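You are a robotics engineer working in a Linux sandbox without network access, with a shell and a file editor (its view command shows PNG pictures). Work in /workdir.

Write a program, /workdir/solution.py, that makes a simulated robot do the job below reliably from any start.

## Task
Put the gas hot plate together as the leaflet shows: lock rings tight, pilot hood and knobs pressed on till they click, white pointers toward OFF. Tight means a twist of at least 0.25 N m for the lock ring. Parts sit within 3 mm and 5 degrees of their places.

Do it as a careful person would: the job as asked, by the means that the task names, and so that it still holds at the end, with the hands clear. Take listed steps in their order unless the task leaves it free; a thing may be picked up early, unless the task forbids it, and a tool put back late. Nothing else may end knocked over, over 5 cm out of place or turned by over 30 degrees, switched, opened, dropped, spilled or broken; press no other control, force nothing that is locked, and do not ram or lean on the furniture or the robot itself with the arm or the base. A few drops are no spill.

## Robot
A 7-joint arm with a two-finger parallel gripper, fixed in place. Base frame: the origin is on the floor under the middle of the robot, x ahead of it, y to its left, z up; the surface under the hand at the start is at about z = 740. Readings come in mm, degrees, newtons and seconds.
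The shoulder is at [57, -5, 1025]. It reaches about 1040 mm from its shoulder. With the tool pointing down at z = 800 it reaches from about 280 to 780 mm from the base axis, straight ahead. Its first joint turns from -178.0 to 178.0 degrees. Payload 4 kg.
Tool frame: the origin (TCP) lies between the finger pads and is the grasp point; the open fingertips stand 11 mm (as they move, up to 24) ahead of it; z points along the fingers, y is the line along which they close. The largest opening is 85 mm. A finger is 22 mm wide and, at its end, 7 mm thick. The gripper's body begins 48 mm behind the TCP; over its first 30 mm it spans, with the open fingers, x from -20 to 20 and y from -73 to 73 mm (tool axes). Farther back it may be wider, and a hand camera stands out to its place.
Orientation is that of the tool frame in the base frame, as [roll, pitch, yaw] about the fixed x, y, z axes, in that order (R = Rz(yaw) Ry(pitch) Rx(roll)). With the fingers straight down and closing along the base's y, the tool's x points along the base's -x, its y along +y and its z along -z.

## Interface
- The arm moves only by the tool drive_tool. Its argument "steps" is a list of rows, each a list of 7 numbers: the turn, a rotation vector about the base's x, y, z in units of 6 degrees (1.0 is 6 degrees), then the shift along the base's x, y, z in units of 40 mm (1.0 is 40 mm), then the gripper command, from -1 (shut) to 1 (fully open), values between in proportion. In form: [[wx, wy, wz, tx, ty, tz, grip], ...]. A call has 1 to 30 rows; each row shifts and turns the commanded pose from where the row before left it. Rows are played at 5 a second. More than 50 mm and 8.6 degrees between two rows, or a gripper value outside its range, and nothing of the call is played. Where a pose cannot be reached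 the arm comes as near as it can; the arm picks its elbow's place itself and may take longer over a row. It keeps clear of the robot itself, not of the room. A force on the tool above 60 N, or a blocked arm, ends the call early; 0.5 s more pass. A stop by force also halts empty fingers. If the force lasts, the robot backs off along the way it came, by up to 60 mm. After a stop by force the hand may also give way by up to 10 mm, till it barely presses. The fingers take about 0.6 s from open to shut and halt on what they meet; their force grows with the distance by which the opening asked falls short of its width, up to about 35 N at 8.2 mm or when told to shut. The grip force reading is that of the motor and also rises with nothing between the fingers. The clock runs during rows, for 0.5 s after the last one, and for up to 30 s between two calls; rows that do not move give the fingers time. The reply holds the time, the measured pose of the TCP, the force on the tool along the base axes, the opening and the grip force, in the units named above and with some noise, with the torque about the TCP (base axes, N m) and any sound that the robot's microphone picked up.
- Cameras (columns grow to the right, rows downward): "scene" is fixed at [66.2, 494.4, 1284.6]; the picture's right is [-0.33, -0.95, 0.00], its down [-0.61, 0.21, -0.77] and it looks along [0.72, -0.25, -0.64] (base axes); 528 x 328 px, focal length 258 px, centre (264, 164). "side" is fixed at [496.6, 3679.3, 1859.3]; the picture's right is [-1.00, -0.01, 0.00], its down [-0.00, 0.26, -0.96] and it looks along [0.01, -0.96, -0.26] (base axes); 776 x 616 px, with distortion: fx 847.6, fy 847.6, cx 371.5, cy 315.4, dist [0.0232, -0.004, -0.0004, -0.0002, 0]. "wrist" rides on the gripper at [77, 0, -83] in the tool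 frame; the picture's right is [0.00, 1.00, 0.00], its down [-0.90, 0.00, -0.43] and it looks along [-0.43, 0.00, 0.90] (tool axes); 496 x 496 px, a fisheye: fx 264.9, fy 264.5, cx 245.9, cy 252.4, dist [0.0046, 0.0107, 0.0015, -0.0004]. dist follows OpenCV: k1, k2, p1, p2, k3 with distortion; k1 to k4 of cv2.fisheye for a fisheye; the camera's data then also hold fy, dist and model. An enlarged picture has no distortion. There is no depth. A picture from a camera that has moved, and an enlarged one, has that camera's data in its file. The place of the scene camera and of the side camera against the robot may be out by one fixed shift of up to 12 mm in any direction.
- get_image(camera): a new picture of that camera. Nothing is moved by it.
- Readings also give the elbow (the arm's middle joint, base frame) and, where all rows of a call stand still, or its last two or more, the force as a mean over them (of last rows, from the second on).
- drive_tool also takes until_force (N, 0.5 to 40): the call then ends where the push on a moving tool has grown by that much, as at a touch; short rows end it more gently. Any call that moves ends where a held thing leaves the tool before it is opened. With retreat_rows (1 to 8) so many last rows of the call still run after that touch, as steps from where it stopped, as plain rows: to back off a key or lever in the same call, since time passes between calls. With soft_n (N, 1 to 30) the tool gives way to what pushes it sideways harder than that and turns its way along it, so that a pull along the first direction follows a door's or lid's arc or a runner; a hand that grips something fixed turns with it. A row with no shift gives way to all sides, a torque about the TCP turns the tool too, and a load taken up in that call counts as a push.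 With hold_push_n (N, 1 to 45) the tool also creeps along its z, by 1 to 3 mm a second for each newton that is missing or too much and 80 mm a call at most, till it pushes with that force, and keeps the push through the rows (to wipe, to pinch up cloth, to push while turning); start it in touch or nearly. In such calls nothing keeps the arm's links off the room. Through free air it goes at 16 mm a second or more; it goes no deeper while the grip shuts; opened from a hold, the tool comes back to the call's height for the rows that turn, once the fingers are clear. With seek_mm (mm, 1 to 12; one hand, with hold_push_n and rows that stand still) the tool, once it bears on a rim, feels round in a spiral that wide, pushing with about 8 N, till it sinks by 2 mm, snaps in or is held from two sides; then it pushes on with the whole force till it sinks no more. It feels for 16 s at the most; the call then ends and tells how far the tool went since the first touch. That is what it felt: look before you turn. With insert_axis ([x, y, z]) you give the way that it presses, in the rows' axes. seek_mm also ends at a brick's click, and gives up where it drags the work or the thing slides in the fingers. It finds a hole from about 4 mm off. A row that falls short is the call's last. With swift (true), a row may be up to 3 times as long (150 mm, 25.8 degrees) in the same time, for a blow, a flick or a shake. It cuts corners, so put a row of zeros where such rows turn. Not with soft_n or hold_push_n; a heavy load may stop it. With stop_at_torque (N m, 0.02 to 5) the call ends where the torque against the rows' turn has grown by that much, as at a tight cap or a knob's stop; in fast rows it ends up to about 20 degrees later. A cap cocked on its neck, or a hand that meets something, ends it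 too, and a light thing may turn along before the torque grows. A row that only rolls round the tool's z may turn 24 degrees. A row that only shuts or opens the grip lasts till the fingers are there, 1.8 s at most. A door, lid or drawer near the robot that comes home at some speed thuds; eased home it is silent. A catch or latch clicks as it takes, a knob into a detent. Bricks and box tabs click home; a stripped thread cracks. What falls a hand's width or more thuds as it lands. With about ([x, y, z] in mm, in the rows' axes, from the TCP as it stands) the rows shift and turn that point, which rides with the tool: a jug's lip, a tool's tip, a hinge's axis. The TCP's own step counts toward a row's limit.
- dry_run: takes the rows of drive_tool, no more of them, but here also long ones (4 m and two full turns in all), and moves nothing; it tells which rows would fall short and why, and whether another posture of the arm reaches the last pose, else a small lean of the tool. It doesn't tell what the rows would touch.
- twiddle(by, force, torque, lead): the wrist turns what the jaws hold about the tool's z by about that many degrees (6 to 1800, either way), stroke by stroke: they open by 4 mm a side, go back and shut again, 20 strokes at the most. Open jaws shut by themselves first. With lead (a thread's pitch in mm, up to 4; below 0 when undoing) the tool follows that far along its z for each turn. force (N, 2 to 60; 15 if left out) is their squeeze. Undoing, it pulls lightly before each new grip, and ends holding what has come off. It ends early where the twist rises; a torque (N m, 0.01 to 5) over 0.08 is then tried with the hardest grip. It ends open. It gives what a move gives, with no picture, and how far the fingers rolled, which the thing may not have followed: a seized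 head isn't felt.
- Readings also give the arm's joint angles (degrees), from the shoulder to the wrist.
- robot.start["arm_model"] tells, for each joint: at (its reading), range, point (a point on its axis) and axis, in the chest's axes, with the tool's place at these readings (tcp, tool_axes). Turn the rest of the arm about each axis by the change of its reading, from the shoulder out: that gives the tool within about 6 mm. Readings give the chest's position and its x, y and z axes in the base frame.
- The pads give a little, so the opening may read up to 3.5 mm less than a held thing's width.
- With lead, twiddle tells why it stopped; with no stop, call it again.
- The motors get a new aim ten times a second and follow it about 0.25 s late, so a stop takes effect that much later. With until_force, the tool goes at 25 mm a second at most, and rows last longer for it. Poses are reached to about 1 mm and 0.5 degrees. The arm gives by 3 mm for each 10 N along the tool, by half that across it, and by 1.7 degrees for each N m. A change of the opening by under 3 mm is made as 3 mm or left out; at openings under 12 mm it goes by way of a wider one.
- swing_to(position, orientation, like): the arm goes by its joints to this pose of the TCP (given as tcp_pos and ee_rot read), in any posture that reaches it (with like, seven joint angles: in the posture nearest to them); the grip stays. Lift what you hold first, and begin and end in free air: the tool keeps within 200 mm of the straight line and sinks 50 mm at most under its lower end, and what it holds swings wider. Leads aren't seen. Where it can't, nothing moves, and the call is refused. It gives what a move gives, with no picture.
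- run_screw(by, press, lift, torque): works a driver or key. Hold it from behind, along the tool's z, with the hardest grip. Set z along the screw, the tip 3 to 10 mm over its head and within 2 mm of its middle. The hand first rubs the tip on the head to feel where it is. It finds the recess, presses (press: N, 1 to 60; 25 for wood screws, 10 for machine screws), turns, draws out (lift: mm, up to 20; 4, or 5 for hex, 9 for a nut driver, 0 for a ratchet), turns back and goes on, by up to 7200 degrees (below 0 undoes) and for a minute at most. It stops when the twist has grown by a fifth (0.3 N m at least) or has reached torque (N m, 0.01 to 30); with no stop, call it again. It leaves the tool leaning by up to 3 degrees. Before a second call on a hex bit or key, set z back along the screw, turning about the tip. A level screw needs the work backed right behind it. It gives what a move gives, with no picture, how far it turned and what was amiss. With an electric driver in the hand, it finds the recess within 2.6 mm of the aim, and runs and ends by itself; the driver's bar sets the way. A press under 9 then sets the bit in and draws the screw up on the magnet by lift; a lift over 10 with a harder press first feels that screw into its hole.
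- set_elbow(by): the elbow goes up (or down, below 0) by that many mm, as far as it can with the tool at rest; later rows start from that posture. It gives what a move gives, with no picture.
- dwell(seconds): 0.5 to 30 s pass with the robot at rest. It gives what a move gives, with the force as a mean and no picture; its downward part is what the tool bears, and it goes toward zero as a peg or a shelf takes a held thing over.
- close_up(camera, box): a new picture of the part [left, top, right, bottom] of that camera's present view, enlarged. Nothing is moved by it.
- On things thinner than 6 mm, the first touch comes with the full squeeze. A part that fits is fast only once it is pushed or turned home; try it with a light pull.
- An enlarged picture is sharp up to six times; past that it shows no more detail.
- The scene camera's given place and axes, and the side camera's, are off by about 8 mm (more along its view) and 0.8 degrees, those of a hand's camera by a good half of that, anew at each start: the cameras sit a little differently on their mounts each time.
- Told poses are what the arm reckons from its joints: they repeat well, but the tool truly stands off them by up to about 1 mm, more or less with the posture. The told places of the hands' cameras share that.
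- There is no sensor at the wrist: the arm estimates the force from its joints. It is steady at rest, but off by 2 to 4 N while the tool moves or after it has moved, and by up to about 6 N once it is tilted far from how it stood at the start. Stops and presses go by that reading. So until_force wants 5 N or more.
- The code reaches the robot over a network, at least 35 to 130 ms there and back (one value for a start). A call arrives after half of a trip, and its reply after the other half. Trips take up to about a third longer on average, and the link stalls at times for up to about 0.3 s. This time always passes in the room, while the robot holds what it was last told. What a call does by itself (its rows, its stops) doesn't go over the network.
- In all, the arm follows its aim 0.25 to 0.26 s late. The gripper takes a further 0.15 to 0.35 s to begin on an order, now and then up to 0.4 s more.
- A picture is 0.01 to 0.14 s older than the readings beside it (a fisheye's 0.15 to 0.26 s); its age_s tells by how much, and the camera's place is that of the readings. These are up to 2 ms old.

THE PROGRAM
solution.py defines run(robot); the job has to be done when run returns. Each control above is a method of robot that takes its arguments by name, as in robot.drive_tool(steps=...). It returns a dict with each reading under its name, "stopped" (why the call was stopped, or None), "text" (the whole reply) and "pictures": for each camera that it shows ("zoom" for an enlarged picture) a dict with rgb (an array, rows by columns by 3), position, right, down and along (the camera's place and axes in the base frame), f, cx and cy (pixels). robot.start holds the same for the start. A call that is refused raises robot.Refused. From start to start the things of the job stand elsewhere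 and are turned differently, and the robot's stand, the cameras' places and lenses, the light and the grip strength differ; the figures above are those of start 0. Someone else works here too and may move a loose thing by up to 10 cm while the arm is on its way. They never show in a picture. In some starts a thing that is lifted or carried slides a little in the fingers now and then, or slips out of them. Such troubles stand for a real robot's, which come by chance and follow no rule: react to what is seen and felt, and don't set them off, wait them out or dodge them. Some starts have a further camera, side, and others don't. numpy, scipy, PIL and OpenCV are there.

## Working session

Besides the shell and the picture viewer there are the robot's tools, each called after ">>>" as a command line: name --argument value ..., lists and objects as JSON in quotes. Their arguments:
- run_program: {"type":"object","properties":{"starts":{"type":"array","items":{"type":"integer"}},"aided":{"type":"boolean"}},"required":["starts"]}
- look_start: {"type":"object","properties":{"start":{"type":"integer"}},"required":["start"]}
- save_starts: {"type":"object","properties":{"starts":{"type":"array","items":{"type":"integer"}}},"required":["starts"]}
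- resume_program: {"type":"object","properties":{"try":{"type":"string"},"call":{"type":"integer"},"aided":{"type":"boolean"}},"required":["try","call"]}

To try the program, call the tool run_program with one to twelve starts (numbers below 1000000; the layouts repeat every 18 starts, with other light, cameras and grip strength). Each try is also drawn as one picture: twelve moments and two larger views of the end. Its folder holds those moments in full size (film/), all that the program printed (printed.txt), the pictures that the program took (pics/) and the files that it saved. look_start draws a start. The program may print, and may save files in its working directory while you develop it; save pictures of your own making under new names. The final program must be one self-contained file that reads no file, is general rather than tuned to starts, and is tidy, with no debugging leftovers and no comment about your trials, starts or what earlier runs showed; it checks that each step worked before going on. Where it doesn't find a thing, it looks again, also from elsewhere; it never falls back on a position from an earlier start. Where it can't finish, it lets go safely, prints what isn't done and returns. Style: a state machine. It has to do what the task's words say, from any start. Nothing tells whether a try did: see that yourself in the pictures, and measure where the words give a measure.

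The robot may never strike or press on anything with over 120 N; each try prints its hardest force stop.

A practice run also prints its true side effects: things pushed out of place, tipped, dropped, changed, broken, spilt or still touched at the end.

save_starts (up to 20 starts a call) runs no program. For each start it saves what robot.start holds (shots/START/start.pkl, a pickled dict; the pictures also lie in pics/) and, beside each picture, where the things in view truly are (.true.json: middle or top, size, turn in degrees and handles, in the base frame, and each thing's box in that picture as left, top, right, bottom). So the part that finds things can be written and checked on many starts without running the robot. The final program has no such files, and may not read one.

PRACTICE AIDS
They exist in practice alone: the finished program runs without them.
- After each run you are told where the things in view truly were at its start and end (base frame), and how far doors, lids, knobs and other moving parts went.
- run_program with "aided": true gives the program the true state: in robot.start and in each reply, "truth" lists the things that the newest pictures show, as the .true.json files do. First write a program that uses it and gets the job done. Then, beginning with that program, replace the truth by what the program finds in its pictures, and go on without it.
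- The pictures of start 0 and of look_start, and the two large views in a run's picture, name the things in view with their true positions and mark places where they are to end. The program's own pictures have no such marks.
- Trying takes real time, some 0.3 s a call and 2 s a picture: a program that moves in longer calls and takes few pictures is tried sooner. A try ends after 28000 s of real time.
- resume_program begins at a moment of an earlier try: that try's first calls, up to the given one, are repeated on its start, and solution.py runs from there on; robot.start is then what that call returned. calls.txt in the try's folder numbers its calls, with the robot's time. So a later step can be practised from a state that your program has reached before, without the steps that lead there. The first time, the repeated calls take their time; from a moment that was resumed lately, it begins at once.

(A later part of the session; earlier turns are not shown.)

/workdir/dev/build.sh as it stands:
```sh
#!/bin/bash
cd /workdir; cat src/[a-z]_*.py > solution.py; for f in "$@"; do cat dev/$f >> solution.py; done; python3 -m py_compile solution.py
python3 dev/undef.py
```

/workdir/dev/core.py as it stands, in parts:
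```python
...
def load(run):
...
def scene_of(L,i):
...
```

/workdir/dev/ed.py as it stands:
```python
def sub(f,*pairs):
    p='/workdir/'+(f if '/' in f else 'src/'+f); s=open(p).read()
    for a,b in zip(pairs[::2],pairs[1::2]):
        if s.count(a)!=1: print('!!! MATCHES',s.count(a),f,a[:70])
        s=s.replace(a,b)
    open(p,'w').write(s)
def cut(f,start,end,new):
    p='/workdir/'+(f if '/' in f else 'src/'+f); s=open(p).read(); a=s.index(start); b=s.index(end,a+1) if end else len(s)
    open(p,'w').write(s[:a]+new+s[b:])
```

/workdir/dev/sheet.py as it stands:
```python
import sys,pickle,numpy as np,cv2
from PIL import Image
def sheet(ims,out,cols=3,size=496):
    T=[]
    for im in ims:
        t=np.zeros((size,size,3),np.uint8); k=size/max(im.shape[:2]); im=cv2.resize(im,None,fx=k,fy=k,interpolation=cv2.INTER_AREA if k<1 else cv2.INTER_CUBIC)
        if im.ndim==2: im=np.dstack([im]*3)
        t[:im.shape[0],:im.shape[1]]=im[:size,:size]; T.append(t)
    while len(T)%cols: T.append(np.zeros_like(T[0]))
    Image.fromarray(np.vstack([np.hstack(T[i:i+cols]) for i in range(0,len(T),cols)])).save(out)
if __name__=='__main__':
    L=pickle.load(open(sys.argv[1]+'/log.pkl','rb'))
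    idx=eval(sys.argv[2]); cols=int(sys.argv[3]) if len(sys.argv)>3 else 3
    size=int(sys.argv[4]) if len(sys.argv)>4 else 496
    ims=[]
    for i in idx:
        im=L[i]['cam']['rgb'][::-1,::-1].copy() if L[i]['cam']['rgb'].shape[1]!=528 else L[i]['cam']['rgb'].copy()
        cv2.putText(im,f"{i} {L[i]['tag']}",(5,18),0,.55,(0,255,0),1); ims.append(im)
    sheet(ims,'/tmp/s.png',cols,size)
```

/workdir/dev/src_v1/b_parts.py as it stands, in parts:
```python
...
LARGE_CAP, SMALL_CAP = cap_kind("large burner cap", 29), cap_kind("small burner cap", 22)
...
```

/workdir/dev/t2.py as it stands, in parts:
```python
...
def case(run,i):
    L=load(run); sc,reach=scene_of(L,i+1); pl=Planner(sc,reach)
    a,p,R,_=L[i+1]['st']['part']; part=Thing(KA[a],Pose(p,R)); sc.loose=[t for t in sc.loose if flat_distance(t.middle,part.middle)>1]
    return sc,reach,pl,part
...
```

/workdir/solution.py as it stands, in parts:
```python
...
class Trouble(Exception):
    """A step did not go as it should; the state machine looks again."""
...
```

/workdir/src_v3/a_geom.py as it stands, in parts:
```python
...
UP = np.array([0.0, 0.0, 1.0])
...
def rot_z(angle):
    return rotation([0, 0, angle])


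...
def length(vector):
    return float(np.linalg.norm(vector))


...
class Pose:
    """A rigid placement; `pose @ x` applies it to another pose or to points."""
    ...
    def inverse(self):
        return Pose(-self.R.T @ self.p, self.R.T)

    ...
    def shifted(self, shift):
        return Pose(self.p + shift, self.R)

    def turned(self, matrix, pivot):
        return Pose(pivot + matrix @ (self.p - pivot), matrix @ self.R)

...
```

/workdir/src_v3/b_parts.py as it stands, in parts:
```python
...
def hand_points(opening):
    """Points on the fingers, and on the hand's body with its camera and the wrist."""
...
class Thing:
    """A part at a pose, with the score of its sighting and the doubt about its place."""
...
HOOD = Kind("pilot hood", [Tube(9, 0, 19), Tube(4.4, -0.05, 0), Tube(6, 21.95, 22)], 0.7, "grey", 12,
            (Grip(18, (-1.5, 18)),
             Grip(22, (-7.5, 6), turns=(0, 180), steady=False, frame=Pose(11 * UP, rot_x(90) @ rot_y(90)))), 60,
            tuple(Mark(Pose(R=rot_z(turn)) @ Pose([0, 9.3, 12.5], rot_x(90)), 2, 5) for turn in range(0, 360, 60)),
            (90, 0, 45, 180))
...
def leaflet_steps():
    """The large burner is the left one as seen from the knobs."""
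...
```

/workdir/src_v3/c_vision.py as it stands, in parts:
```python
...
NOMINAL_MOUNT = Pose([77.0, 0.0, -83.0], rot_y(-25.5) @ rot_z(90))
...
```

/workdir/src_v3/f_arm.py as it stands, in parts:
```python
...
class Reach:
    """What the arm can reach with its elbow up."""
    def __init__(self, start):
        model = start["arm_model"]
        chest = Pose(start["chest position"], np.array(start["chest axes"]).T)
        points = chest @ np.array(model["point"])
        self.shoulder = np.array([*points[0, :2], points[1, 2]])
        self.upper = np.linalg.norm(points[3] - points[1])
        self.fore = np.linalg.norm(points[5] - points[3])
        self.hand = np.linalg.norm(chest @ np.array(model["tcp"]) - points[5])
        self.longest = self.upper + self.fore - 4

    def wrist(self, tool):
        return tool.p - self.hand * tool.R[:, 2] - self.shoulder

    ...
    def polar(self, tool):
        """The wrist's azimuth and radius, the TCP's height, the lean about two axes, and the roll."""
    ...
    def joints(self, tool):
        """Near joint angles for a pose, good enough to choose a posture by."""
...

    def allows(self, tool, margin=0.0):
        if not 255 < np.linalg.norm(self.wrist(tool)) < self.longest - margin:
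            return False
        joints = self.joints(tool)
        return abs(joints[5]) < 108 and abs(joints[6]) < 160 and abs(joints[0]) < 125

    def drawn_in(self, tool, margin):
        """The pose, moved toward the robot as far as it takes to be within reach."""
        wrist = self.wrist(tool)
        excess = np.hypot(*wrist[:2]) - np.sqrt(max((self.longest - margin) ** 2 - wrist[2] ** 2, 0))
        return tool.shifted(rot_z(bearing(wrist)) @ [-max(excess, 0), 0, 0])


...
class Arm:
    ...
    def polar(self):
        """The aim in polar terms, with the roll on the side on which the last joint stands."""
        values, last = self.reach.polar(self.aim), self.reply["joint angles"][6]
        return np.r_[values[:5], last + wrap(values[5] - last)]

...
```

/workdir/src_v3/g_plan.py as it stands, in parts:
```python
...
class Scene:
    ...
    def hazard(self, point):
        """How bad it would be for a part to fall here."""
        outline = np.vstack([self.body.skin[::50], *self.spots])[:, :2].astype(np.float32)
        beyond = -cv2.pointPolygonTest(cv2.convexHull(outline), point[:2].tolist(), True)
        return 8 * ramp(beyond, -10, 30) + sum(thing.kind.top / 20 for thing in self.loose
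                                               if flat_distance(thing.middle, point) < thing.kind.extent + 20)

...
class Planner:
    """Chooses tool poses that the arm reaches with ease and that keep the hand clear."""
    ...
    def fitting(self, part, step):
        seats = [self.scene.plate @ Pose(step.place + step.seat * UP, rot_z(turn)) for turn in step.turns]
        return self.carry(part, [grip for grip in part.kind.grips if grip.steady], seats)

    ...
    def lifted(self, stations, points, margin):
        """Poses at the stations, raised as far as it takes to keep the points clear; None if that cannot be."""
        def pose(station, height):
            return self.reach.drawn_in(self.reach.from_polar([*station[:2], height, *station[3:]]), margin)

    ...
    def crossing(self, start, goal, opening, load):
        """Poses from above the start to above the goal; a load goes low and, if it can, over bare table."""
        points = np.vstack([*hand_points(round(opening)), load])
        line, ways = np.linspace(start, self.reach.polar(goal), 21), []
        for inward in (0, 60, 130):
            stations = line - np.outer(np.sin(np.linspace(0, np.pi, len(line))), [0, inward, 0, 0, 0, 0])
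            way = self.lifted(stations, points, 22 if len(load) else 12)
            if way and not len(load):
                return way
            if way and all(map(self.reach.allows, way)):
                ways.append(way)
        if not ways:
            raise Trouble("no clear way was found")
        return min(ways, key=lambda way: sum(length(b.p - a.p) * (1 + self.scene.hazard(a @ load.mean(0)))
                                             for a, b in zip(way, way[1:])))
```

```bash
cd /workdir/dev && cat core.py | head -40; grep -l "no clear way" ../runs/*/printed.txt; ls ../runs/041_start160/pics | head -30 | tr '\n' ' '; sed -n 48,100p ../runs/041_start160/calls.txt | tr '\n' ';'
```

```text
import glob,pickle
for _f in sorted(glob.glob('/workdir/src/[a-h]_*.py')): exec(compile(open(_f).read(),_f,'exec'))
np.set_printoptions(precision=2,suppress=True,linewidth=160)
from sheet import sheet
def draw(view,kind,pose,im=None,col=(0,255,0),r=0):
    im=np.clip(view.rgb,0,255).astype(np.uint8) if im is None else im
    p,t=visible_edges(view,kind,pose)
    for u in view.project(pose@p): cv2.circle(im,(int(round(u[0])),int(round(u[1]))),r,col,-1)
    return im

def load(run):
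    L=[]
    import os
    d=run if os.path.isdir(run) else glob.glob(f'/workdir/runs/{run}*')[0]
    with open(d+'/log.pkl','rb') as f:
        while True:
            try: l=pickle.load(f)
            except EOFError: break
            L.append(l)
    return L
def view_of(l):
    c=dict(l['cam']); c['rgb']=cv2.imdecode(c['jpg'],1)
    return View(c,Pose(l['p'],l['R']),l['w'],Pose(*l['mount']))
def show(run,idx,cols=4,size=400):
    L=load(run); ims=[]
    for i in idx:
        if i>=len(L): break
        im=cv2.imdecode(L[i]['cam']['jpg'],1).copy(); cv2.putText(im,f"{L[i]['i']} {L[i]['tag']}",(5,22),0,.7,(0,255,0),2); ims.append(im)
    sheet(ims,'/tmp/s.png',cols,size)
PARTS=list(dict.fromkeys(s.kind for s in leaflet_steps())); KN={k.name:k for k in PARTS}
KA={**KN,**{x.name:x for x in(PIN,STEM,LARGE_POST)}}
def scene_of(L,i):
    st=L[i]['st']; reach=Reach(pickle.load(open('/workdir/shots/0/start.pkl','rb')))
    pal=Palette.__new__(Palette); pal.__dict__.update(st['pal'])
    sc=Scene(Pose(*st['plate']),pal,reach.shoulder)
    sc.fitted=[Thing(KA[a],Pose(p,R)) for a,p,R,_ in st['fitted']]
    sc.loose=[Thing(KA[a],Pose(p,R),s,0 if s==1 else 3) for a,p,R,s in st['loose']]
    for l in L[:i+1]:
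        for a,p,R,s in (l['st'] or {}).get('loose',[]):
            if s>.8 and s!=1 and all(flat_distance(p,q)>40 for q in sc.spots): sc.spots.append(p+KA[a].middle)
../runs/024_start73/printed.txt
../runs/024_start77/printed.txt
../runs/033_start103/printed.txt
../runs/040_start149/printed.txt
../runs/041_start160/printed.txt
000_scene.json 000_scene.png 000_wrist.json 000_wrist.png 004_wrist.json 004_wrist.png 008_wrist.json 008_wrist.png 012_wrist.json 012_wrist.png 015_wrist.json 015_wrist.png 019_wrist.json 019_wrist.png 023_wrist.json 023_wrist.png 034_wrist.json 034_wrist.png 038_wrist.json 038_wrist.png 041_wrist.json 041_wrist.png 045_wrist.json 045_wrist.png 049_wrist.json 049_wrist.png 052_wrist.json 052_wrist.png 053_zoom.json 053_zoom.png 48 85.2 s drive_tool;49 86.3 s dwell;50 86.4 s close_up;51 87.8 s drive_tool;52 89.6 s drive_tool;53 90.7 s dwell;54 90.8 s close_up;55 93.0 s drive_tool;56 94.5 s dwell;57 101.0 s drive_tool;58 103.6 s drive_tool;59 104.8 s drive_tool;60 106.7 s drive_tool;61 108.2 s drive_tool;62 114.2 s drive_tool;63 115.3 s dwell;64 115.4 s get_image;65 115.8 s close_up;66 119.3 s drive_tool;67 120.4 s dwell;68 120.5 s close_up;69 153.0 s drive_tool;70 154.1 s dwell;71 154.2 s close_up;72 155.7 s drive_tool;73 157.9 s drive_tool;74 159.0 s dwell;75 159.1 s close_up;76 160.4 s drive_tool;77 162.2 s drive_tool;78 163.2 s dwell;79 163.3 s close_up;80 165.6 s drive_tool;81 167.0 s drive_tool;82 169.7 s drive_tool;83 170.9 s drive_tool;84 172.7 s drive_tool;85 174.2 s drive_tool;86 176.2 s drive_tool;87 177.3 s dwell;88 177.4 s get_image;89 177.8 s close_up;90 181.0 s drive_tool;91 182.1 s dwell;92 182.2 s close_up;93 195.8 s drive_tool;94 196.8 s dwell;95 196.9 s close_up;96 198.4 s drive_tool;97 200.6 s drive_tool;98 201.7 s dwell;99 201.8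 s close_up;100 203.1 s drive_tool;
```

```bash
cd /workdir/dev && head -30 t8.py | cut -c1-220; ls ../shots | head -30 | tr '\n' ' '
```

```text
from t2 import *
step=leaflet_steps()[0]
for i in (95,101,107,113,119,125)[int(sys.argv[1])::2]:
    L=load('038_start128'); j=next(l['i'] for l in L[i:] if l['tag'].startswith('pick'))
    sc,reach,pl,part=case('038_start128',j-1); sc.loose.append(part); t=time.time()
    p=pl.plan(part,step,True); print(i,p and (p.purpose.name,round(p.target.tilt),round(p.cost,1),round(p.grip.width,1),p.grip.zs,desc(reach,part.pose@p.hold.inverse()),desc(reach,p.target@p.hold.inverse())),round(time.t
0 1 10 11 12 13 14 15 16 17 2 3 4 5 6 7 8 9 
```

```bash
cd /workdir/dev && cat t2.py | cut -c1-200 | head -20; sed -n 5,22p ../runs/039_start142/out.txt | cut -c1-160
```

```text
import sys,time; sys.path.insert(0,'/workdir/dev')
from core import *
def case(run,i):
    L=load(run); sc,reach=scene_of(L,i+1); pl=Planner(sc,reach)
    a,p,R,_=L[i+1]['st']['part']; part=Thing(KA[a],Pose(p,R)); sc.loose=[t for t in sc.loose if flat_distance(t.middle,part.middle)>1]
    return sc,reach,pl,part
CASES=('033_start100',22),('033_start103',34),('033_start112',73),('033_start105',203)
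if __name__=='__main__':
  for run,i in CASES:
    sc,reach,pl,part=case(run,i); C=Counter(); best=[]
    for g in pinches(part):
        for turn,pitch in product(g.turns,range(-65,66,5)):
            tool,cover=grasp(part,g,turn,pitch); f,b=(tool@p for p in hand_points(round(g.width+SPARE)))
            s=pl.strain(tool); bg=sc.gap(b); fg=sc.gap(f+UP)
            if cover>.2: best.append((min(bg-2,fg-1.1),'yaw %.0f'%wrap((part.pose@g.frame).yaw+turn-sc.plate.yaw),pitch,'x %.0f cover %.2f strain %.1f body %.1f finger %.1f'%(g.xs[0],cover,s,bg,fg),np
    print(run,len(pinches(part)),len(pl.free_spots(part)))
    for r in sorted(best,reverse=True)[:2]+sorted([b for b in best if b[-1]],reverse=True)[:3]: print('   ',*r[1:-1])
  L=load('033_start105'); sheet([cv2.imdecode(L[j]['cam']['jpg'],1) for j in (202,203,209,211,212,218)],'/tmp/s.png',6,270)
SURVEY pilot hood #28 t=51.9
   loose [('ring', 0.96), ('cap', 0.94), ('knob', 0.91), ('head', 0.9), ('bowl', 0.85), ('head', 0.99), ('ring', 0.97), ('bowl', 0.95), ('cap', 0.93), ('grate',
LOCATE pilot hood #44 t=76.6
   pic 14 examine s0.66 d [-1.6  0.5 -2.3] turn [ 109.6  -32.8 -113.8] tilt 88.8 err [-0.4  0.3 -0. ] true yaw -3.0 tilt 90 foot 740.0
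PREPARE pilot hood #48 t=81.2
   plan FIT0  37.2 w18 (-13,-37,-20) (50,1,-89)
PICK pilot hood #48 t=81.2
   pic 15 hood s0.58 d [ 0.2 -0.1  0. ] turn [-0.  -0.   0.4] tilt 88.8 err [-0.3  0.1  0. ] true yaw -3.0 tilt 90 foot 740.0
   pic 16 hood s0.84 d [-0.2  0.   0. ] turn [-0.  -0.  -0.1] tilt 88.8 err [-0.4  0.2  0.1] true yaw -3.0 tilt 90 foot 740.0
   pic 17 hold s0.90 d [1.1 0.1 0.8] turn [-0.1 -1.4 -0.2] tilt 90.2 err [-0.4 -0.3  1.1] true yaw 86.0 tilt 90 foot 784.0
SEAT pilot hood #60 t=97.9
   pic 18 hold s0.87 d [-0.4 -1.9 -0.1] turn [-0.2 -0.1  0. ] tilt 0.4 err [-0.4 -2.9  0.8] true yaw -99.0 tilt 0 foot 852.0
   pic 18 pin s0.73 d [ 0.2  0.3 -0. ] turn [ 0. -0. -0.] tilt 0.0 
   pic 18 pin s0.73 d [ 0.2  0.3 -0. ] turn [ 0. -0. -0.] tilt 0.0 
   feel True left [ 0.06  0.2  16.86] F [-1.0, 0.0, -0.7] above seat 14.0
   feel True left [ 0.16  0.03 17.36] F [0.6, -1.1, 0.5] above seat 14.4
   feel True left [-0.31 -1.23  7.16] F [1.3, -0.6, 0.5] above seat 4.3
      #85 drive_tool [746.4, 95.7, 835.5] F [-4.1, -2.7, 13.7] w 18.1 heard: snap
```

```bash
cd /workdir/dev && cat > t9.py <<'E'
from t2 import *
rng=np.random.default_rng(int(sys.argv[1])); step=leaflet_steps()[0]
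sc,reach,pl,part0=case('039_start142',14)
def D(tool): p=reach.polar(tool); return f'({p[3]:.0f},{p[4]:.0f},{p[5]:.0f})'
for k in range(int(sys.argv[2])):
    part=Thing(HOOD,part0.pose.turned(rot_z(rng.normal()*2),part0.middle).shifted(rng.normal(size=3)*[1,1,.5]))
    plan=pl.fitting(part,step)
    if not plan: print('none'); continue
    tool=part.pose@plan.hold.inverse(); a=reach.drawn_in(tool.shifted(45*plan.approach),20)
    goal=reach.drawn_in((plan.target@plan.hold.inverse()).shifted(39*UP),20); load=plan.hold@HOOD.skin
    pts=np.vstack([*hand_points(18),load]); line=np.linspace(reach.polar(a),reach.polar(goal),21); why=[]
    for inward in (0,60,130):
        st=line-np.outer(np.sin(np.linspace(0,np.pi,21)),[0,inward,0,0,0,0]); way=pl.lifted(st,pts,22)
        why.append('nolift' if not way else ''.join('.' if reach.allows(w) else 'R' if length(reach.wrist(w))<=255 else 'J' for w in way))
    print(f'{plan.cost:.1f}',D(tool),D(goal),'span %.0f'%length(reach.wrist(tool)),'j5 %.0f'%reach.joints(tool)[5],why,flush=True)
E
(timeout 500 python3 t9.py 1 6 & timeout 500 python3 t9.py 2 6; wait)
```

```text
38.3 (-12,-37,-19) (50,1,-89) span 256 j5 -45 ['.....................', '.....................', '.....................']
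none
none
none
22.9 (-14,-36,159) (-7,-49,-8) span 256 j5 -44 ['.....................', '.....................', '.RRRRRRRRRRRR........']
none
37.3 (-12,-37,-19) (50,1,-89) span 256 j5 -45 ['.....................', '.....................', '.....................']
none
none
18.9 (-12,-32,159) (-8,-54,-9) span 279 j5 -32 ['.....................', '.....................', '...RRRRRRRRRR........']
37.3 (-13,-37,-20) (50,1,-89) span 256 j5 -45 ['.....................', '.....................', '.....................']
23.0 (-13,-36,160) (-7,-49,-8) span 256 j5 -45 ['.....................', '.....................', '.RRRRRRRRRRRR........']
```

```bash
cd /workdir/dev && cat > t10.py <<'E'
from t2 import *
import json
def report(pl,reach,a,goal,w,load):
    pts=np.vstack([*hand_points(round(w)),load]); line=np.linspace(reach.polar(a),reach.polar(goal),21)
    for inward in (0,60):
        st=line-np.outer(np.sin(np.linspace(0,np.pi,21)),[0,inward,0,0,0,0]); way=pl.lifted(st,pts,22)
        print('  ',inward,'nolift' if not way else (''.join('.' if reach.allows(w) else 'R' if length(reach.wrist(w))<=255 else 'J' for w in way),'min span %.0f'%min(length(reach.wrist(w)) for w in way),'max j6 %.0f j7 %.0f'%tuple(np.abs([reach.joints(w) for w in way]).max(0)[5:])))
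L=load('040_start149'); l=L[98]; sc,reach=scene_of(L,98); pl=Planner(sc,reach); hold=Pose(*l['st']['hold']); a=Pose(l['p'],l['R'])
print('149 span',length(reach.wrist(a)))
report(pl,reach,a,reach.drawn_in((Pose(*l['st']['target'])@hold.inverse()).shifted(45*UP),20),44,hold@SMALL_CAP.skin)
for f in sorted(glob.glob('/workdir/runs/041_start160/pics/*_wrist.json'))[11:16]+sorted(glob.glob('/workdir/runs/041_start160/pics/*_zoom.json'))[:5]:
    j=json.load(open(f)); 
    if 'wrist' in f:
        cam=Pose(j['position'],np.array([j['right'],j['down'],j['along']]).T); t=cam@NOMINAL_MOUNT.inverse(); print(f[-14:],t.p,'span %.0f'%length(reach.wrist(t)),np.round(reach.polar(t)[3:]))
    else: print(f[-14:],np.round(j['position']))
E
python3 t10.py
```

```text
149 span 445.86338629138817
   0 ('....................J', 'min span 444', 'max j6 109 j7 116')
   60 ('....................J', 'min span 443', 'max j6 109 j7 116')
049_wrist.json [ 504.38  269.03 1021.15] span 530 [  0. -15.   0.]
052_wrist.json [471.1   56.69 862.24] span 389 [ -0. -10.  -0.]
082_wrist.json [472.11  56.41 861.34] span 389 [  0. -10.   0.]
110_wrist.json [513.57  26.86 860.58] span 426 [  0. -10.  -0.]
160_wrist.json [655.95 100.89 976.74] span 608 [  0. -10.  -0.]
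/053_zoom.json [532.  65. 957.]
/059_zoom.json [388.  67. 844.]
/064_zoom.json [389.  66. 784.]
/069_zoom.json [388.  66. 828.]
/083_zoom.json [533.  65. 956.]
```

```bash
cd /workdir/dev && python3 - <<'E'
from ed import *
sub('f_arm.py','''    def allows(self, tool, margin=0.0):
        if not 255 < np.linalg.norm(self.wrist(tool)) < self.longest - margin:
            return False
        joints = self.joints(tool)
        return abs(joints[5]) < 108 and abs(joints[6]) < 160 and abs(joints[0]) < 125
''','''    def allows(self, tool, margin=0.0, slack=0.0):
        """Whether the pose is `margin` short of full stretch and at most `slack` beyond the joints' easy ranges."""
        if not 255 - 3 * slack < length(self.wrist(tool)) < self.longest - margin:
            return False
        joints = np.abs(self.joints(tool)) - slack
        return joints[5] < 108 and joints[6] < 160 and joints[0] < 125
''')
cut('g_plan.py','''            if way and all(map(self.reach.allows, way)):''',None,'''            if way:
                ways.append(way)
        ways.sort(key=lambda way: sum(length(b.p - a.p) * (1 + self.scene.hazard(a @ load.mean(0)))
                                      for a, b in zip(way, way[1:])))
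        for slack, way in product((0, 5), ways):
            if all(self.reach.allows(pose, slack=slack) for pose in way):
                return way
        raise Trouble("no clear way was found")


''')
E
tail -22 ../src/g_plan.py; ./build.sh; awk 'length>120' ../solution.py | wc -l; diff solution_v3.py ../solution.py | wc -l
python3 - <<'E'
from t2 import *
L=load('040_start149'); l=L[98]; sc,reach=scene_of(L,98); pl=Planner(sc,reach); hold=Pose(*l['st']['hold']); a=Pose(l['p'],l['R'])
print(len(pl.crossing(reach.polar(a),reach.drawn_in((Pose(*l['st']['target'])@hold.inverse()).shifted(45*UP),20),44,hold@SMALL_CAP.skin)))
E
python3 -c "
import pickle;m=pickle.load(open('/workdir/shots/0/start.pkl','rb'))['arm_model'];print(m['range'])"; md5sum ../solution.py
```

```text
            return list(map(pose, stations, heights))
        return None

    def crossing(self, start, goal, opening, load):
        """Poses from above the start to above the goal; a load goes low and, if it can, over bare table."""
        points = np.vstack([*hand_points(round(opening)), load])
        line, ways = np.linspace(start, self.reach.polar(goal), 21), []
        for inward in (0, 60, 130):
            stations = line - np.outer(np.sin(np.linspace(0, np.pi, len(line))), [0, inward, 0, 0, 0, 0])
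            way = self.lifted(stations, points, 22 if len(load) else 12)
            if way and not len(load):
                return way
            if way:
                ways.append(way)
        ways.sort(key=lambda way: sum(length(b.p - a.p) * (1 + self.scene.hazard(a @ load.mean(0)))
                                      for a, b in zip(way, way[1:])))
        for slack, way in product((0, 5), ways):
            if all(self.reach.allows(pose, slack=slack) for pose in way):
                return way
        raise Trouble("no clear way was found")


0
29
21
[[-175.0, 175.0], [-126.0, 126.0], [-175.0, 175.0], [2.0, 145.0], [-175.0, 175.0], [-117.0, 117.0], [-175.0, 175.0]]
dc4a150927beaef1553a4dce54fd1a7e  ../solution.py
```

```bash
cd /workdir/dev && python3 - <<'E'
from t2 import *
r=Reach(pickle.load(open('/workdir/shots/0/start.pkl','rb'))); print(r.upper,r.fore,r.hand,np.sqrt(r.upper**2+r.fore**2+2*r.upper*r.fore*np.cos(np.radians(145))))
E
```

```text
420.81679052199286 314.44772830862496 309.50003231017735 243.26065619204488
```

```bash
cd /workdir/dev && sed -i 's/255 - 3 \* slack/255 - 2 * slack/' ../src/f_arm.py && ./build.sh && cp ../solution.py solution_v4.py && md5sum ../solution.py
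```

```text
9f06bc7341c661a03a68a0461d661e82  ../solution.py
```

>>> run_program --starts '[172,173,174,175,176,177,178,179,180]'

```text
start 172: the program ran to its end; ended at 825 s after 448 calls; force stops 0; side effects: none; picture: runs/043_start172/film.png
truly, at the start (base frame, mm): gas hot plate middle [488.0, -438.0, 786.0], turned -140.0 degrees; drip bowl middle [607.0, -80.0, 748.0], turned -139.0 degrees; large burner head middle [235.0, -412.0, 752.0], turned -135.0 degrees; large burner cap middle [407.0, -238.0, 747.0], turned -145.0 degrees; pan grate middle [730.0, -240.0, 771.0], turned 20.0 degrees; drip bowl middle [201.0, -556.0, 748.0], turned -112.0 degrees; small burner head middle [502.0, -168.0, 752.0], turned -119.0 degrees; small burner cap middle [287.0, -357.0, 747.0], turned 15.0 degrees; pan grate middle [295.0, -716.0, 771.0], turned -40.0 degrees; lock ring middle [915.0, -176.0, 746.0], turned 58.0 degrees; gas knob middle [731.0, -8.0, 753.0], turned -150.0 degrees; lock ring middle [17.0, -690.0, 746.0], turned -94.0 degrees; gas knob middle [116.0, -720.0, 753.0], turned -61.0 degrees; pilot hood middle [332.0, -291.0, 749.0], turned -13.0 degrees
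truly, at the end (base frame, mm): gas hot plate middle [488.0, -438.0, 786.0], turned -140.0 degrees; drip bowl middle [570.0, -392.0, 818.0], turned -174.0 degrees; large burner head middle [570.0, -392.0, 832.0], turned -110.0 degrees; large burner cap middle [570.0, -391.0, 844.0], turned -151.0 degrees; pan grate middle [429.0, -510.0, 833.0], turned -50.0 degrees; drip bowl middle [428.0, -511.0, 818.0], turned -100.0 degrees; small burner head middle [429.0, -510.0, 832.0], turned -154.0 degrees; small burner cap middle [429.0, -510.0, 844.0], turned 25.0 degrees; pan grate middle [570.0, -391.0, 833.0], turned -50.0 degrees; lock ring middle [570.0, -392.0, 819.0], turned 23.0 degrees; gas knob middle [497.0, -306.0, 827.0], turned -140.0 degrees; lock ring middle [429.0, -511.0, 819.0], turned -68.0 degrees; gas knob middle [357.0, -425.0, 827.0], turned -140.0 degrees; pilot hood middle [499.0, -451.0, 825.0], turned 130.0 degrees
The hot plate is put together.

start 173: the program ran to its end; ended at 983 s after 544 calls; force stops 0; side effects: none; picture: runs/043_start173/film.png
truly, at the start (base frame, mm): gas hot plate middle [660.0, 40.0, 786.0], turned -90.0 degrees; drip bowl middle [524.0, 367.0, 748.0], turned 28.0 degrees; large burner head middle [443.0, -380.0, 752.0], turned 32.0 degrees; large burner cap middle [474.0, 128.0, 747.0], turned 4.0 degrees; pan grate middle [754.0, 337.0, 771.0], turned 6.0 degrees; drip bowl middle [608.0, -451.0, 748.0], turned -129.0 degrees; small burner head middle [452.0, 227.0, 752.0], turned -99.0 degrees; small burner cap middle [480.0, 15.0, 747.0], turned -3.0 degrees; pan grate middle [670.0, -247.0, 771.0], turned -87.0 degrees; lock ring middle [482.0, 533.0, 746.0], turned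 -83.0 degrees; gas knob middle [690.0, 549.0, 753.0], turned -139.0 degrees; lock ring middle [503.0, -272.0, 746.0], turned -106.0 degrees; gas knob middle [457.0, -113.0, 753.0], turned -63.0 degrees; pilot hood middle [537.0, -172.0, 749.0], turned -50.0 degrees
truly, at the end (base frame, mm): gas hot plate middle [660.0, 40.0, 786.0], turned -90.0 degrees; drip bowl middle [679.0, 133.0, 818.0], turned -1.0 degrees; large burner head middle [678.0, 132.0, 832.0], turned 47.0 degrees; large burner cap middle [678.0, 132.0, 844.0], turned 4.0 degrees; pan grate middle [678.0, -52.0, 833.0], turned 0.0 degrees; drip bowl middle [678.0, -52.0, 818.0], turned -84.0 degrees; small burner head middle [678.0, -52.0, 832.0], turned -128.0 degrees; small burner cap middle [678.0, -52.0, 844.0], turned -3.0 degrees; pan grate middle [679.0, 132.0, 833.0], turned -90.0 degrees; lock ring middle [679.0, 132.0, 819.0], turned -127.0 degrees; gas knob middle [566.0, -51.0, 827.0], turned -90.0 degrees; lock ring middle [678.0, -52.0, 819.0], turned -73.0 degrees; gas knob middle [567.0, 133.0, 827.0], turned -90.0 degrees; pilot hood middle [678.0, 40.0, 825.0], turned -163.0 degrees
The hot plate is put together.

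start 174: the program ran to its end; ended at 874 s after 485 calls; force stops 0; side effects: none; picture: runs/043_start174/film.png
truly, at the start (base frame, mm): gas hot plate middle [608.0, -65.0, 786.0], turned -97.0 degrees; drip bowl middle [449.0, 238.0, 748.0], turned -90.0 degrees; large burner head middle [392.0, -181.0, 752.0], turned -107.0 degrees; large burner cap middle [392.0, 11.0, 747.0], turned -177.0 degrees; pan grate middle [682.0, 260.0, 771.0], turned 146.0 degrees; drip bowl middle [471.0, -345.0, 748.0], turned -95.0 degrees; small burner head middle [367.0, 112.0, 752.0], turned 7.0 degrees; small burner cap middle [407.0, -95.0, 747.0], turned 118.0 degrees; pan grate middle [740.0, -380.0, 771.0], turned -118.0 degrees; lock ring middle [649.0, 483.0, 746.0], turned 38.0 degrees; gas knob middle [417.0, 365.0, 753.0], turned 20.0 degrees; lock ring middle [412.0, -539.0, 746.0], turned -110.0 degrees; gas knob middle [575.0, -490.0, 753.0], turned 155.0 degrees; pilot hood middle [426.0, 136.0, 749.0], turned -104.0 degrees
truly, at the end (base frame, mm): gas hot plate middle [608.0, -65.0, 786.0], turned -97.0 degrees; drip bowl middle [637.0, 25.0, 818.0], turned -128.0 degrees; large burner head middle [637.0, 24.0, 832.0], turned -69.0 degrees; large burner cap middle [637.0, 23.0, 844.0], turned -168.0 degrees; pan grate middle [637.0, 24.0, 833.0], turned 83.0 degrees; drip bowl middle [614.0, -160.0, 818.0], turned -73.0 degrees; small burner head middle [615.0, -159.0, 832.0], turned -31.0 degrees; small burner cap middle [615.0, -160.0, 844.0], turned 111.0 degrees; pan grate middle [615.0, -159.0, 833.0], turned -97.0 degrees; lock ring middle [637.0, 24.0, 819.0], turned -16.0 degrees; gas knob middle [503.0, -145.0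, 827.0], turned -97.0 degrees; lock ring middle [614.0, -159.0, 819.0], turned -89.0 degrees; gas knob middle [525.0, 37.0, 827.0], turned -97.0 degrees; pilot hood middle [625.0, -68.0, 825.0], turned 175.0 degrees
PICK: the drip bowl is not where it was
The hot plate is put together.

start 175: the program ran to its end; ended at 856 s after 467 calls; force stops 0; side effects: none; picture: runs/043_start175/film.png
truly, at the start (base frame, mm): gas hot plate middle [614.0, 311.0, 786.0], turned -51.0 degrees; drip bowl middle [295.0, 411.0, 748.0], turned -52.0 degrees; large burner head middle [541.0, 60.0, 752.0], turned -21.0 degrees; large burner cap middle [423.0, 197.0, 747.0], turned 103.0 degrees; pan grate middle [422.0, 607.0, 771.0], turned 124.0 degrees; drip bowl middle [746.0, 55.0, 748.0], turned -41.0 degrees; small burner head middle [361.0, 289.0, 752.0], turned -93.0 degrees; small burner cap middle [500.0, 141.0, 747.0], turned -16.0 degrees; pan grate middle [901.0, 173.0, 771.0], turned 122.0 degrees; lock ring middle [271.0, 644.0, 746.0], turned 132.0 degrees; gas knob middle [236.0, 523.0, 753.0], turned -167.0 degrees; lock ring middle [991.0, -40.0, 746.0], turned 83.0 degrees; gas knob middle [654.0, -41.0, 753.0], turned -106.0 degrees; pilot hood middle [277.0, 287.0, 749.0], turned -115.0 degrees
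truly, at the end (base frame, mm): gas hot plate middle [614.0, 312.0, 786.0], turned -51.0 degrees; drip bowl middle [569.0, 394.0, 818.0], turned -74.0 degrees; large burner head middle [570.0, 395.0, 832.0], turned 19.0 degrees; large burner cap middle [570.0, 395.0, 844.0], turned 113.0 degrees; pan grate middle [569.0, 394.0, 833.0], turned 129.0 degrees; drip bowl middle [686.0, 252.0, 818.0], turned -16.0 degrees; small burner head middle [686.0, 252.0, 832.0], turned -113.0 degrees; small burner cap middle [686.0, 253.0, 844.0], turned -7.0 degrees; pan grate middle [685.0, 252.0, 833.0], turned 129.0 degrees; lock ring middle [570.0, 394.0, 819.0], turned 139.0 degrees; gas knob middle [483.0, 323.0, 827.0], turned -51.0 degrees; lock ring middle [687.0, 252.0, 819.0], turned 92.0 degrees; gas knob middle [600.0, 181.0, 827.0], turned -51.0 degrees; pilot hood middle [628.0, 323.0, 825.0], turned -144.0 degrees
The hot plate is put together.

start 176: the program ran to its end; ended at 856 s after 465 calls; force stops 0; side effects: none; picture: runs/043_start176/film.png
truly, at the start (base frame, mm): gas hot plate middle [611.0, -52.0, 786.0], turned -89.0 degrees; drip bowl middle [418.0, 257.0, 748.0], turned -88.0 degrees; large burner head middle [401.0, -181.0, 752.0], turned -81.0 degrees; large burner cap middle [402.0, 65.0, 747.0], turned -41.0 degrees; pan grate middle [666.0, 234.0, 771.0], turned 167.0 degrees; drip bowl middle [443.0, -339.0, 748.0], turned -95.0 degrees; small burner head middle [529.0, 250.0, 752.0], turned -140.0 degrees; small burner cap middle [439.0, -52.0, 747.0], turned -31.0 degrees; pan grate middle [670.0, -351.0, 771.0], turned 154.0 degrees; lock ring middle [507.0, 383.0, 746.0], turned -65.0 degrees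; gas knob middle [428.0, 421.0, 753.0], turned 68.0 degrees; lock ring middle [484.0, -457.0, 746.0], turned -110.0 degrees; gas knob middle [401.0, -468.0, 753.0], turned 154.0 degrees; pilot hood middle [522.0, 168.0, 749.0], turned 136.0 degrees; leaflet middle [894.0, -26.0, 873.0], turned -92.0 degrees
truly, at the end (base frame, mm): gas hot plate middle [611.0, -52.0, 786.0], turned -89.0 degrees; drip bowl middle [630.0, -145.0, 818.0], turned -132.0 degrees; large burner head middle [628.0, 40.0, 832.0], turned -50.0 degrees; large burner cap middle [629.0, 41.0, 844.0], turned -55.0 degrees; pan grate middle [628.0, 40.0, 833.0], turned -180.0 degrees; drip bowl middle [628.0, 40.0, 818.0], turned -18.0 degrees; small burner head middle [631.0, -144.0, 832.0], turned -155.0 degrees; small burner cap middle [631.0, -144.0, 844.0], turned -45.0 degrees; pan grate middle [630.0, -144.0, 833.0], turned -179.0 degrees; lock ring middle [628.0, 40.0, 819.0], turned -127.0 degrees; gas knob middle [516.0, 39.0, 827.0], turned -89.0 degrees; lock ring middle [630.0, -144.0, 819.0], turned -95.0 degrees; gas knob middle [518.0, -145.0, 827.0], turned -89.0 degrees; pilot hood middle [629.0, -52.0, 825.0], turned -162.0 degrees
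The hot plate is put together.

start 177: the program ran to its end; ended at 917 s after 508 calls; force stops 0; side effects: none; picture: runs/043_start177/film.png
truly, at the start (base frame, mm): gas hot plate middle [595.0, 26.0, 786.0], turned 91.0 degrees; drip bowl middle [432.0, 316.0, 748.0], turned -93.0 degrees; large burner head middle [393.0, -165.0, 752.0], turned -176.0 degrees; large burner cap middle [416.0, -3.0, 747.0], turned -90.0 degrees; pan grate middle [750.0, 360.0, 771.0], turned 161.0 degrees; drip bowl middle [450.0, -307.0, 748.0], turned -11.0 degrees; small burner head middle [422.0, 142.0, 752.0], turned 33.0 degrees; small burner cap middle [402.0, -84.0, 747.0], turned 94.0 degrees; pan grate middle [685.0, -285.0, 771.0], turned 96.0 degrees; lock ring middle [564.0, 333.0, 746.0], turned 11.0 degrees; gas knob middle [572.0, 471.0, 753.0], turned -64.0 degrees; lock ring middle [440.0, -430.0, 746.0], turned 33.0 degrees; gas knob middle [526.0, -480.0, 753.0], turned 9.0 degrees; pilot hood middle [363.0, -8.0, 749.0], turned 6.0 degrees
truly, at the end (base frame, mm): gas hot plate middle [595.0, 26.0, 786.0], turned 91.0 degrees; drip bowl middle [576.0, 118.0, 818.0], turned -122.0 degrees; large burner head middle [579.0, -66.0, 832.0], turned -160.0 degrees; large burner cap middle [580.0, -66.0, 844.0], turned -104.0 degrees; pan grate middle [576.0, 117.0, 833.0], turned 91.0 degrees; drip bowl middle [580.0, -67.0, 818.0], turned 20.0 degrees; small burner head middle [576.0, 118.0, 832.0], turned 33.0 degrees; small burner cap middle [576.0, 118.0, 844.0], turned 124.0 degrees; pan grate middle [578.0, -66.0, 833.0], turned 91.0 degrees; lock ring middle [576.0, 117.0, 819.0], turned -19.0 degrees; gas knob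 middle [688.0, 119.0, 827.0], turned 91.0 degrees; gas knob middle [691.0, -64.0, 827.0], turned 91.0 degrees; pilot hood middle [577.0, 25.0, 825.0], turned -176.0 degrees
The hot plate is put together.

start 178: the program ran to its end; ended at 1000 s after 535 calls; force stops 0; side effects: none; picture: runs/043_start178/film.png
truly, at the start (base frame, mm): gas hot plate middle [731.0, 111.0, 786.0], turned -86.0 degrees; drip bowl middle [518.0, 307.0, 748.0], turned 89.0 degrees; large burner head middle [682.0, -129.0, 752.0], turned 81.0 degrees; large burner cap middle [543.0, 140.0, 747.0], turned -68.0 degrees; pan grate middle [730.0, 400.0, 771.0], turned -90.0 degrees; drip bowl middle [552.0, -242.0, 748.0], turned -97.0 degrees; small burner head middle [518.0, 415.0, 752.0], turned -116.0 degrees; small burner cap middle [548.0, -63.0, 747.0], turned -11.0 degrees; pan grate middle [841.0, -254.0, 771.0], turned 140.0 degrees; lock ring middle [656.0, 561.0, 746.0], turned 82.0 degrees; gas knob middle [611.0, 437.0, 753.0], turned -25.0 degrees; lock ring middle [495.0, -378.0, 746.0], turned -146.0 degrees; gas knob middle [617.0, -397.0, 753.0], turned 40.0 degrees; pilot hood middle [511.0, 60.0, 749.0], turned -3.0 degrees
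truly, at the end (base frame, mm): gas hot plate middle [731.0, 111.0, 786.0], turned -86.0 degrees; drip bowl middle [743.0, 205.0, 818.0], turned 92.0 degrees; large burner head middle [743.0, 204.0, 832.0], turned 175.0 degrees; large burner cap middle [743.0, 203.0, 844.0], turned -64.0 degrees; pan grate middle [756.0, 20.0, 833.0], turned -86.0 degrees; drip bowl middle [755.0, 20.0, 818.0], turned -93.0 degrees; small burner head middle [755.0, 20.0, 832.0], turned -157.0 degrees; small burner cap middle [755.0, 20.0, 844.0], turned -7.0 degrees; pan grate middle [742.0, 203.0, 833.0], turned -176.0 degrees; lock ring middle [743.0, 204.0, 819.0], turned 19.0 degrees; gas knob middle [644.0, 13.0, 827.0], turned -86.0 degrees; lock ring middle [756.0, 20.0, 819.0], turned -113.0 degrees; gas knob middle [632.0, 196.0, 827.0], turned -86.0 degrees; pilot hood middle [749.0, 112.0, 825.0], turned -159.0 degrees
PICK: stopped in row 6: the held thing left the tool; the commanded pose is now the measured one
The hot plate is put together.

start 179: the program ran to its end; ended at 922 s after 515 calls; force stops 0; side effects: none; picture: runs/043_start179/film.png
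truly, at the start (base frame, mm): gas hot plate middle [706.0, 105.0, 786.0], turned -92.0 degrees; drip bowl middle [579.0, 406.0, 748.0], turned -95.0 degrees; large burner head middle [631.0, -290.0, 752.0], turned 85.0 degrees; large burner cap middle [518.0, 150.0, 747.0], turned 48.0 degrees; pan grate middle [775.0, 424.0, 771.0], turned -37.0 degrees; drip bowl middle [615.0, -168.0, 748.0], turned -104.0 degrees; small burner head middle [507.0, 262.0, 752.0], turned 58.0 degrees; small burner cap middle [519.0, -20.0, 747.0], turned 179.0 degrees; pan grate middle [788.0, -307.0, 771.0], turned -91.0 degrees; lock ring middle [698.0, 577.0, 746.0], turned 170.0 degrees; gas knob middle [498.0, 522.0, 753.0], turned -175.0 degrees; lock ring middle [529.0, -303.0, 746.0], turned -175.0 degrees; gas knob middle [760.0, -122.0, 753.0], turned -81.0 degrees; pilot hood middle [483.0, 359.0, 749.0], turned -134.0 degrees
truly, at the end (base frame, mm): gas hot plate middle [706.0, 105.0, 786.0], turned -92.0 degrees; drip bowl middle [727.0, 198.0, 818.0], turned -96.0 degrees; large burner head middle [727.0, 197.0, 832.0], turned 128.0 degrees; large burner cap middle [727.0, 197.0, 844.0], turned 46.0 degrees; pan grate middle [721.0, 13.0, 833.0], turned -92.0 degrees; drip bowl middle [721.0, 12.0, 818.0], turned -76.0 degrees; small burner head middle [721.0, 13.0, 832.0], turned 18.0 degrees; small burner cap middle [722.0, 13.0, 844.0], turned 178.0 degrees; pan grate middle [726.0, 197.0, 833.0], turned -92.0 degrees; lock ring middle [726.0, 197.0, 819.0], turned 136.0 degrees; gas knob middle [609.0, 16.0, 827.0], turned -92.0 degrees; lock ring middle [721.0, 13.0, 819.0], turned -163.0 degrees; gas knob middle [614.0, 200.0, 827.0], turned -92.0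 degrees; pilot hood middle [724.0, 105.0, 825.0], turned -167.0 degrees
PICK: the small burner head is not where it was
The hot plate is put together.

start 180: the program ran to its end; ended at 1031 s after 530 calls; force stops 0; side effects: none; picture: runs/043_start180/film.png
truly, at the start (base frame, mm): gas hot plate middle [691.0, 48.0, 786.0], turned -86.0 degrees; drip bowl middle [535.0, 330.0, 748.0], turned -87.0 degrees; large burner head middle [498.0, -112.0, 752.0], turned -151.0 degrees; large burner cap middle [502.0, 143.0, 747.0], turned -104.0 degrees; pan grate middle [757.0, 435.0, 771.0], turned -18.0 degrees; drip bowl middle [565.0, -241.0, 748.0], turned -174.0 degrees; small burner head middle [480.0, 223.0, 752.0], turned -89.0 degrees; small burner cap middle [508.0, -10.0, 747.0], turned -126.0 degrees; pan grate middle [733.0, -246.0, 771.0], turned -89.0 degrees; lock ring middle [536.0, 476.0, 746.0], turned 120.0 degrees; gas knob middle [605.0, 462.0, 753.0], turned -2.0 degrees; lock ring middle [515.0, -486.0, 746.0], turned -108.0 degrees; gas knob middle [781.0, -392.0, 753.0], turned 37.0 degrees; pilot hood middle [745.0, 307.0, 749.0], turned 167.0 degrees
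truly, at the end (base frame, mm): gas hot plate middle [691.0, 48.0, 786.0], turned -86.0 degrees; drip bowl middle [703.0, 142.0, 818.0], turned -113.0 degrees; large burner head middle [703.0, 141.0, 832.0], turned -120.0 degrees; large burner cap middle [703.0, 141.0, 844.0], turned -100.0 degrees; pan grate middle [702.0, 141.0, 833.0], turned -86.0 degrees; drip bowl middle [716.0, -43.0, 818.0], turned -155.0 degrees; small burner head middle [716.0, -43.0, 832.0], turned -130.0 degrees; small burner cap middle [716.0, -43.0, 844.0], turned -136.0 degrees; pan grate middle [715.0, -42.0, 833.0], turned -86.0 degrees; lock ring middle [703.0, 141.0, 819.0], turned 94.0 degrees; gas knob middle [591.0, 133.0, 827.0], turned -86.0 degrees; lock ring middle [716.0, -43.0, 819.0], turned -94.0 degrees; gas knob middle [604.0, -51.0, 827.0], turned -86.0 degrees; pilot hood middle [709.0, 49.0, 825.0], turned 169.0 degrees
SEAT: the part has slipped from the fingers
SEAT: the part has slipped from the fingers
The hot plate is put together.
```

```bash
cd /workdir/runs/043_start177 && grep -n twiddle calls.txt | tr '\n' ';'; python3 - <<'E'
import glob,cv2,sys,json,numpy as np
sys.path.insert(0,'/workdir/dev'); from sheet import sheet
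L=[l.split() for l in open('calls.txt')]
last=max(i for i,l in enumerate(L) if l[-1]=='twiddle')
k=sum(l[-1] in('get_image','close_up') for l in L[:last])
fs=sorted(f for f in glob.glob('pics/*.png') if not f.startswith('pics/000'))
print(k,len(fs),fs[k-1:k+2],fs[-1])
sheet([cv2.imread(f)[...,::-1].copy() for f in (fs[k],fs[-1])],'/tmp/s.png',2,496)
E
```

```text
192:192 353.0 s twiddle;193:193 393.7 s twiddle;230:230 492.8 s twiddle;231:231 534.4 s twiddle;53 121 ['pics/251_zoom.png', 'pics/272_wrist.png', 'pics/275_wrist.png'] pics/553_wrist.png
```

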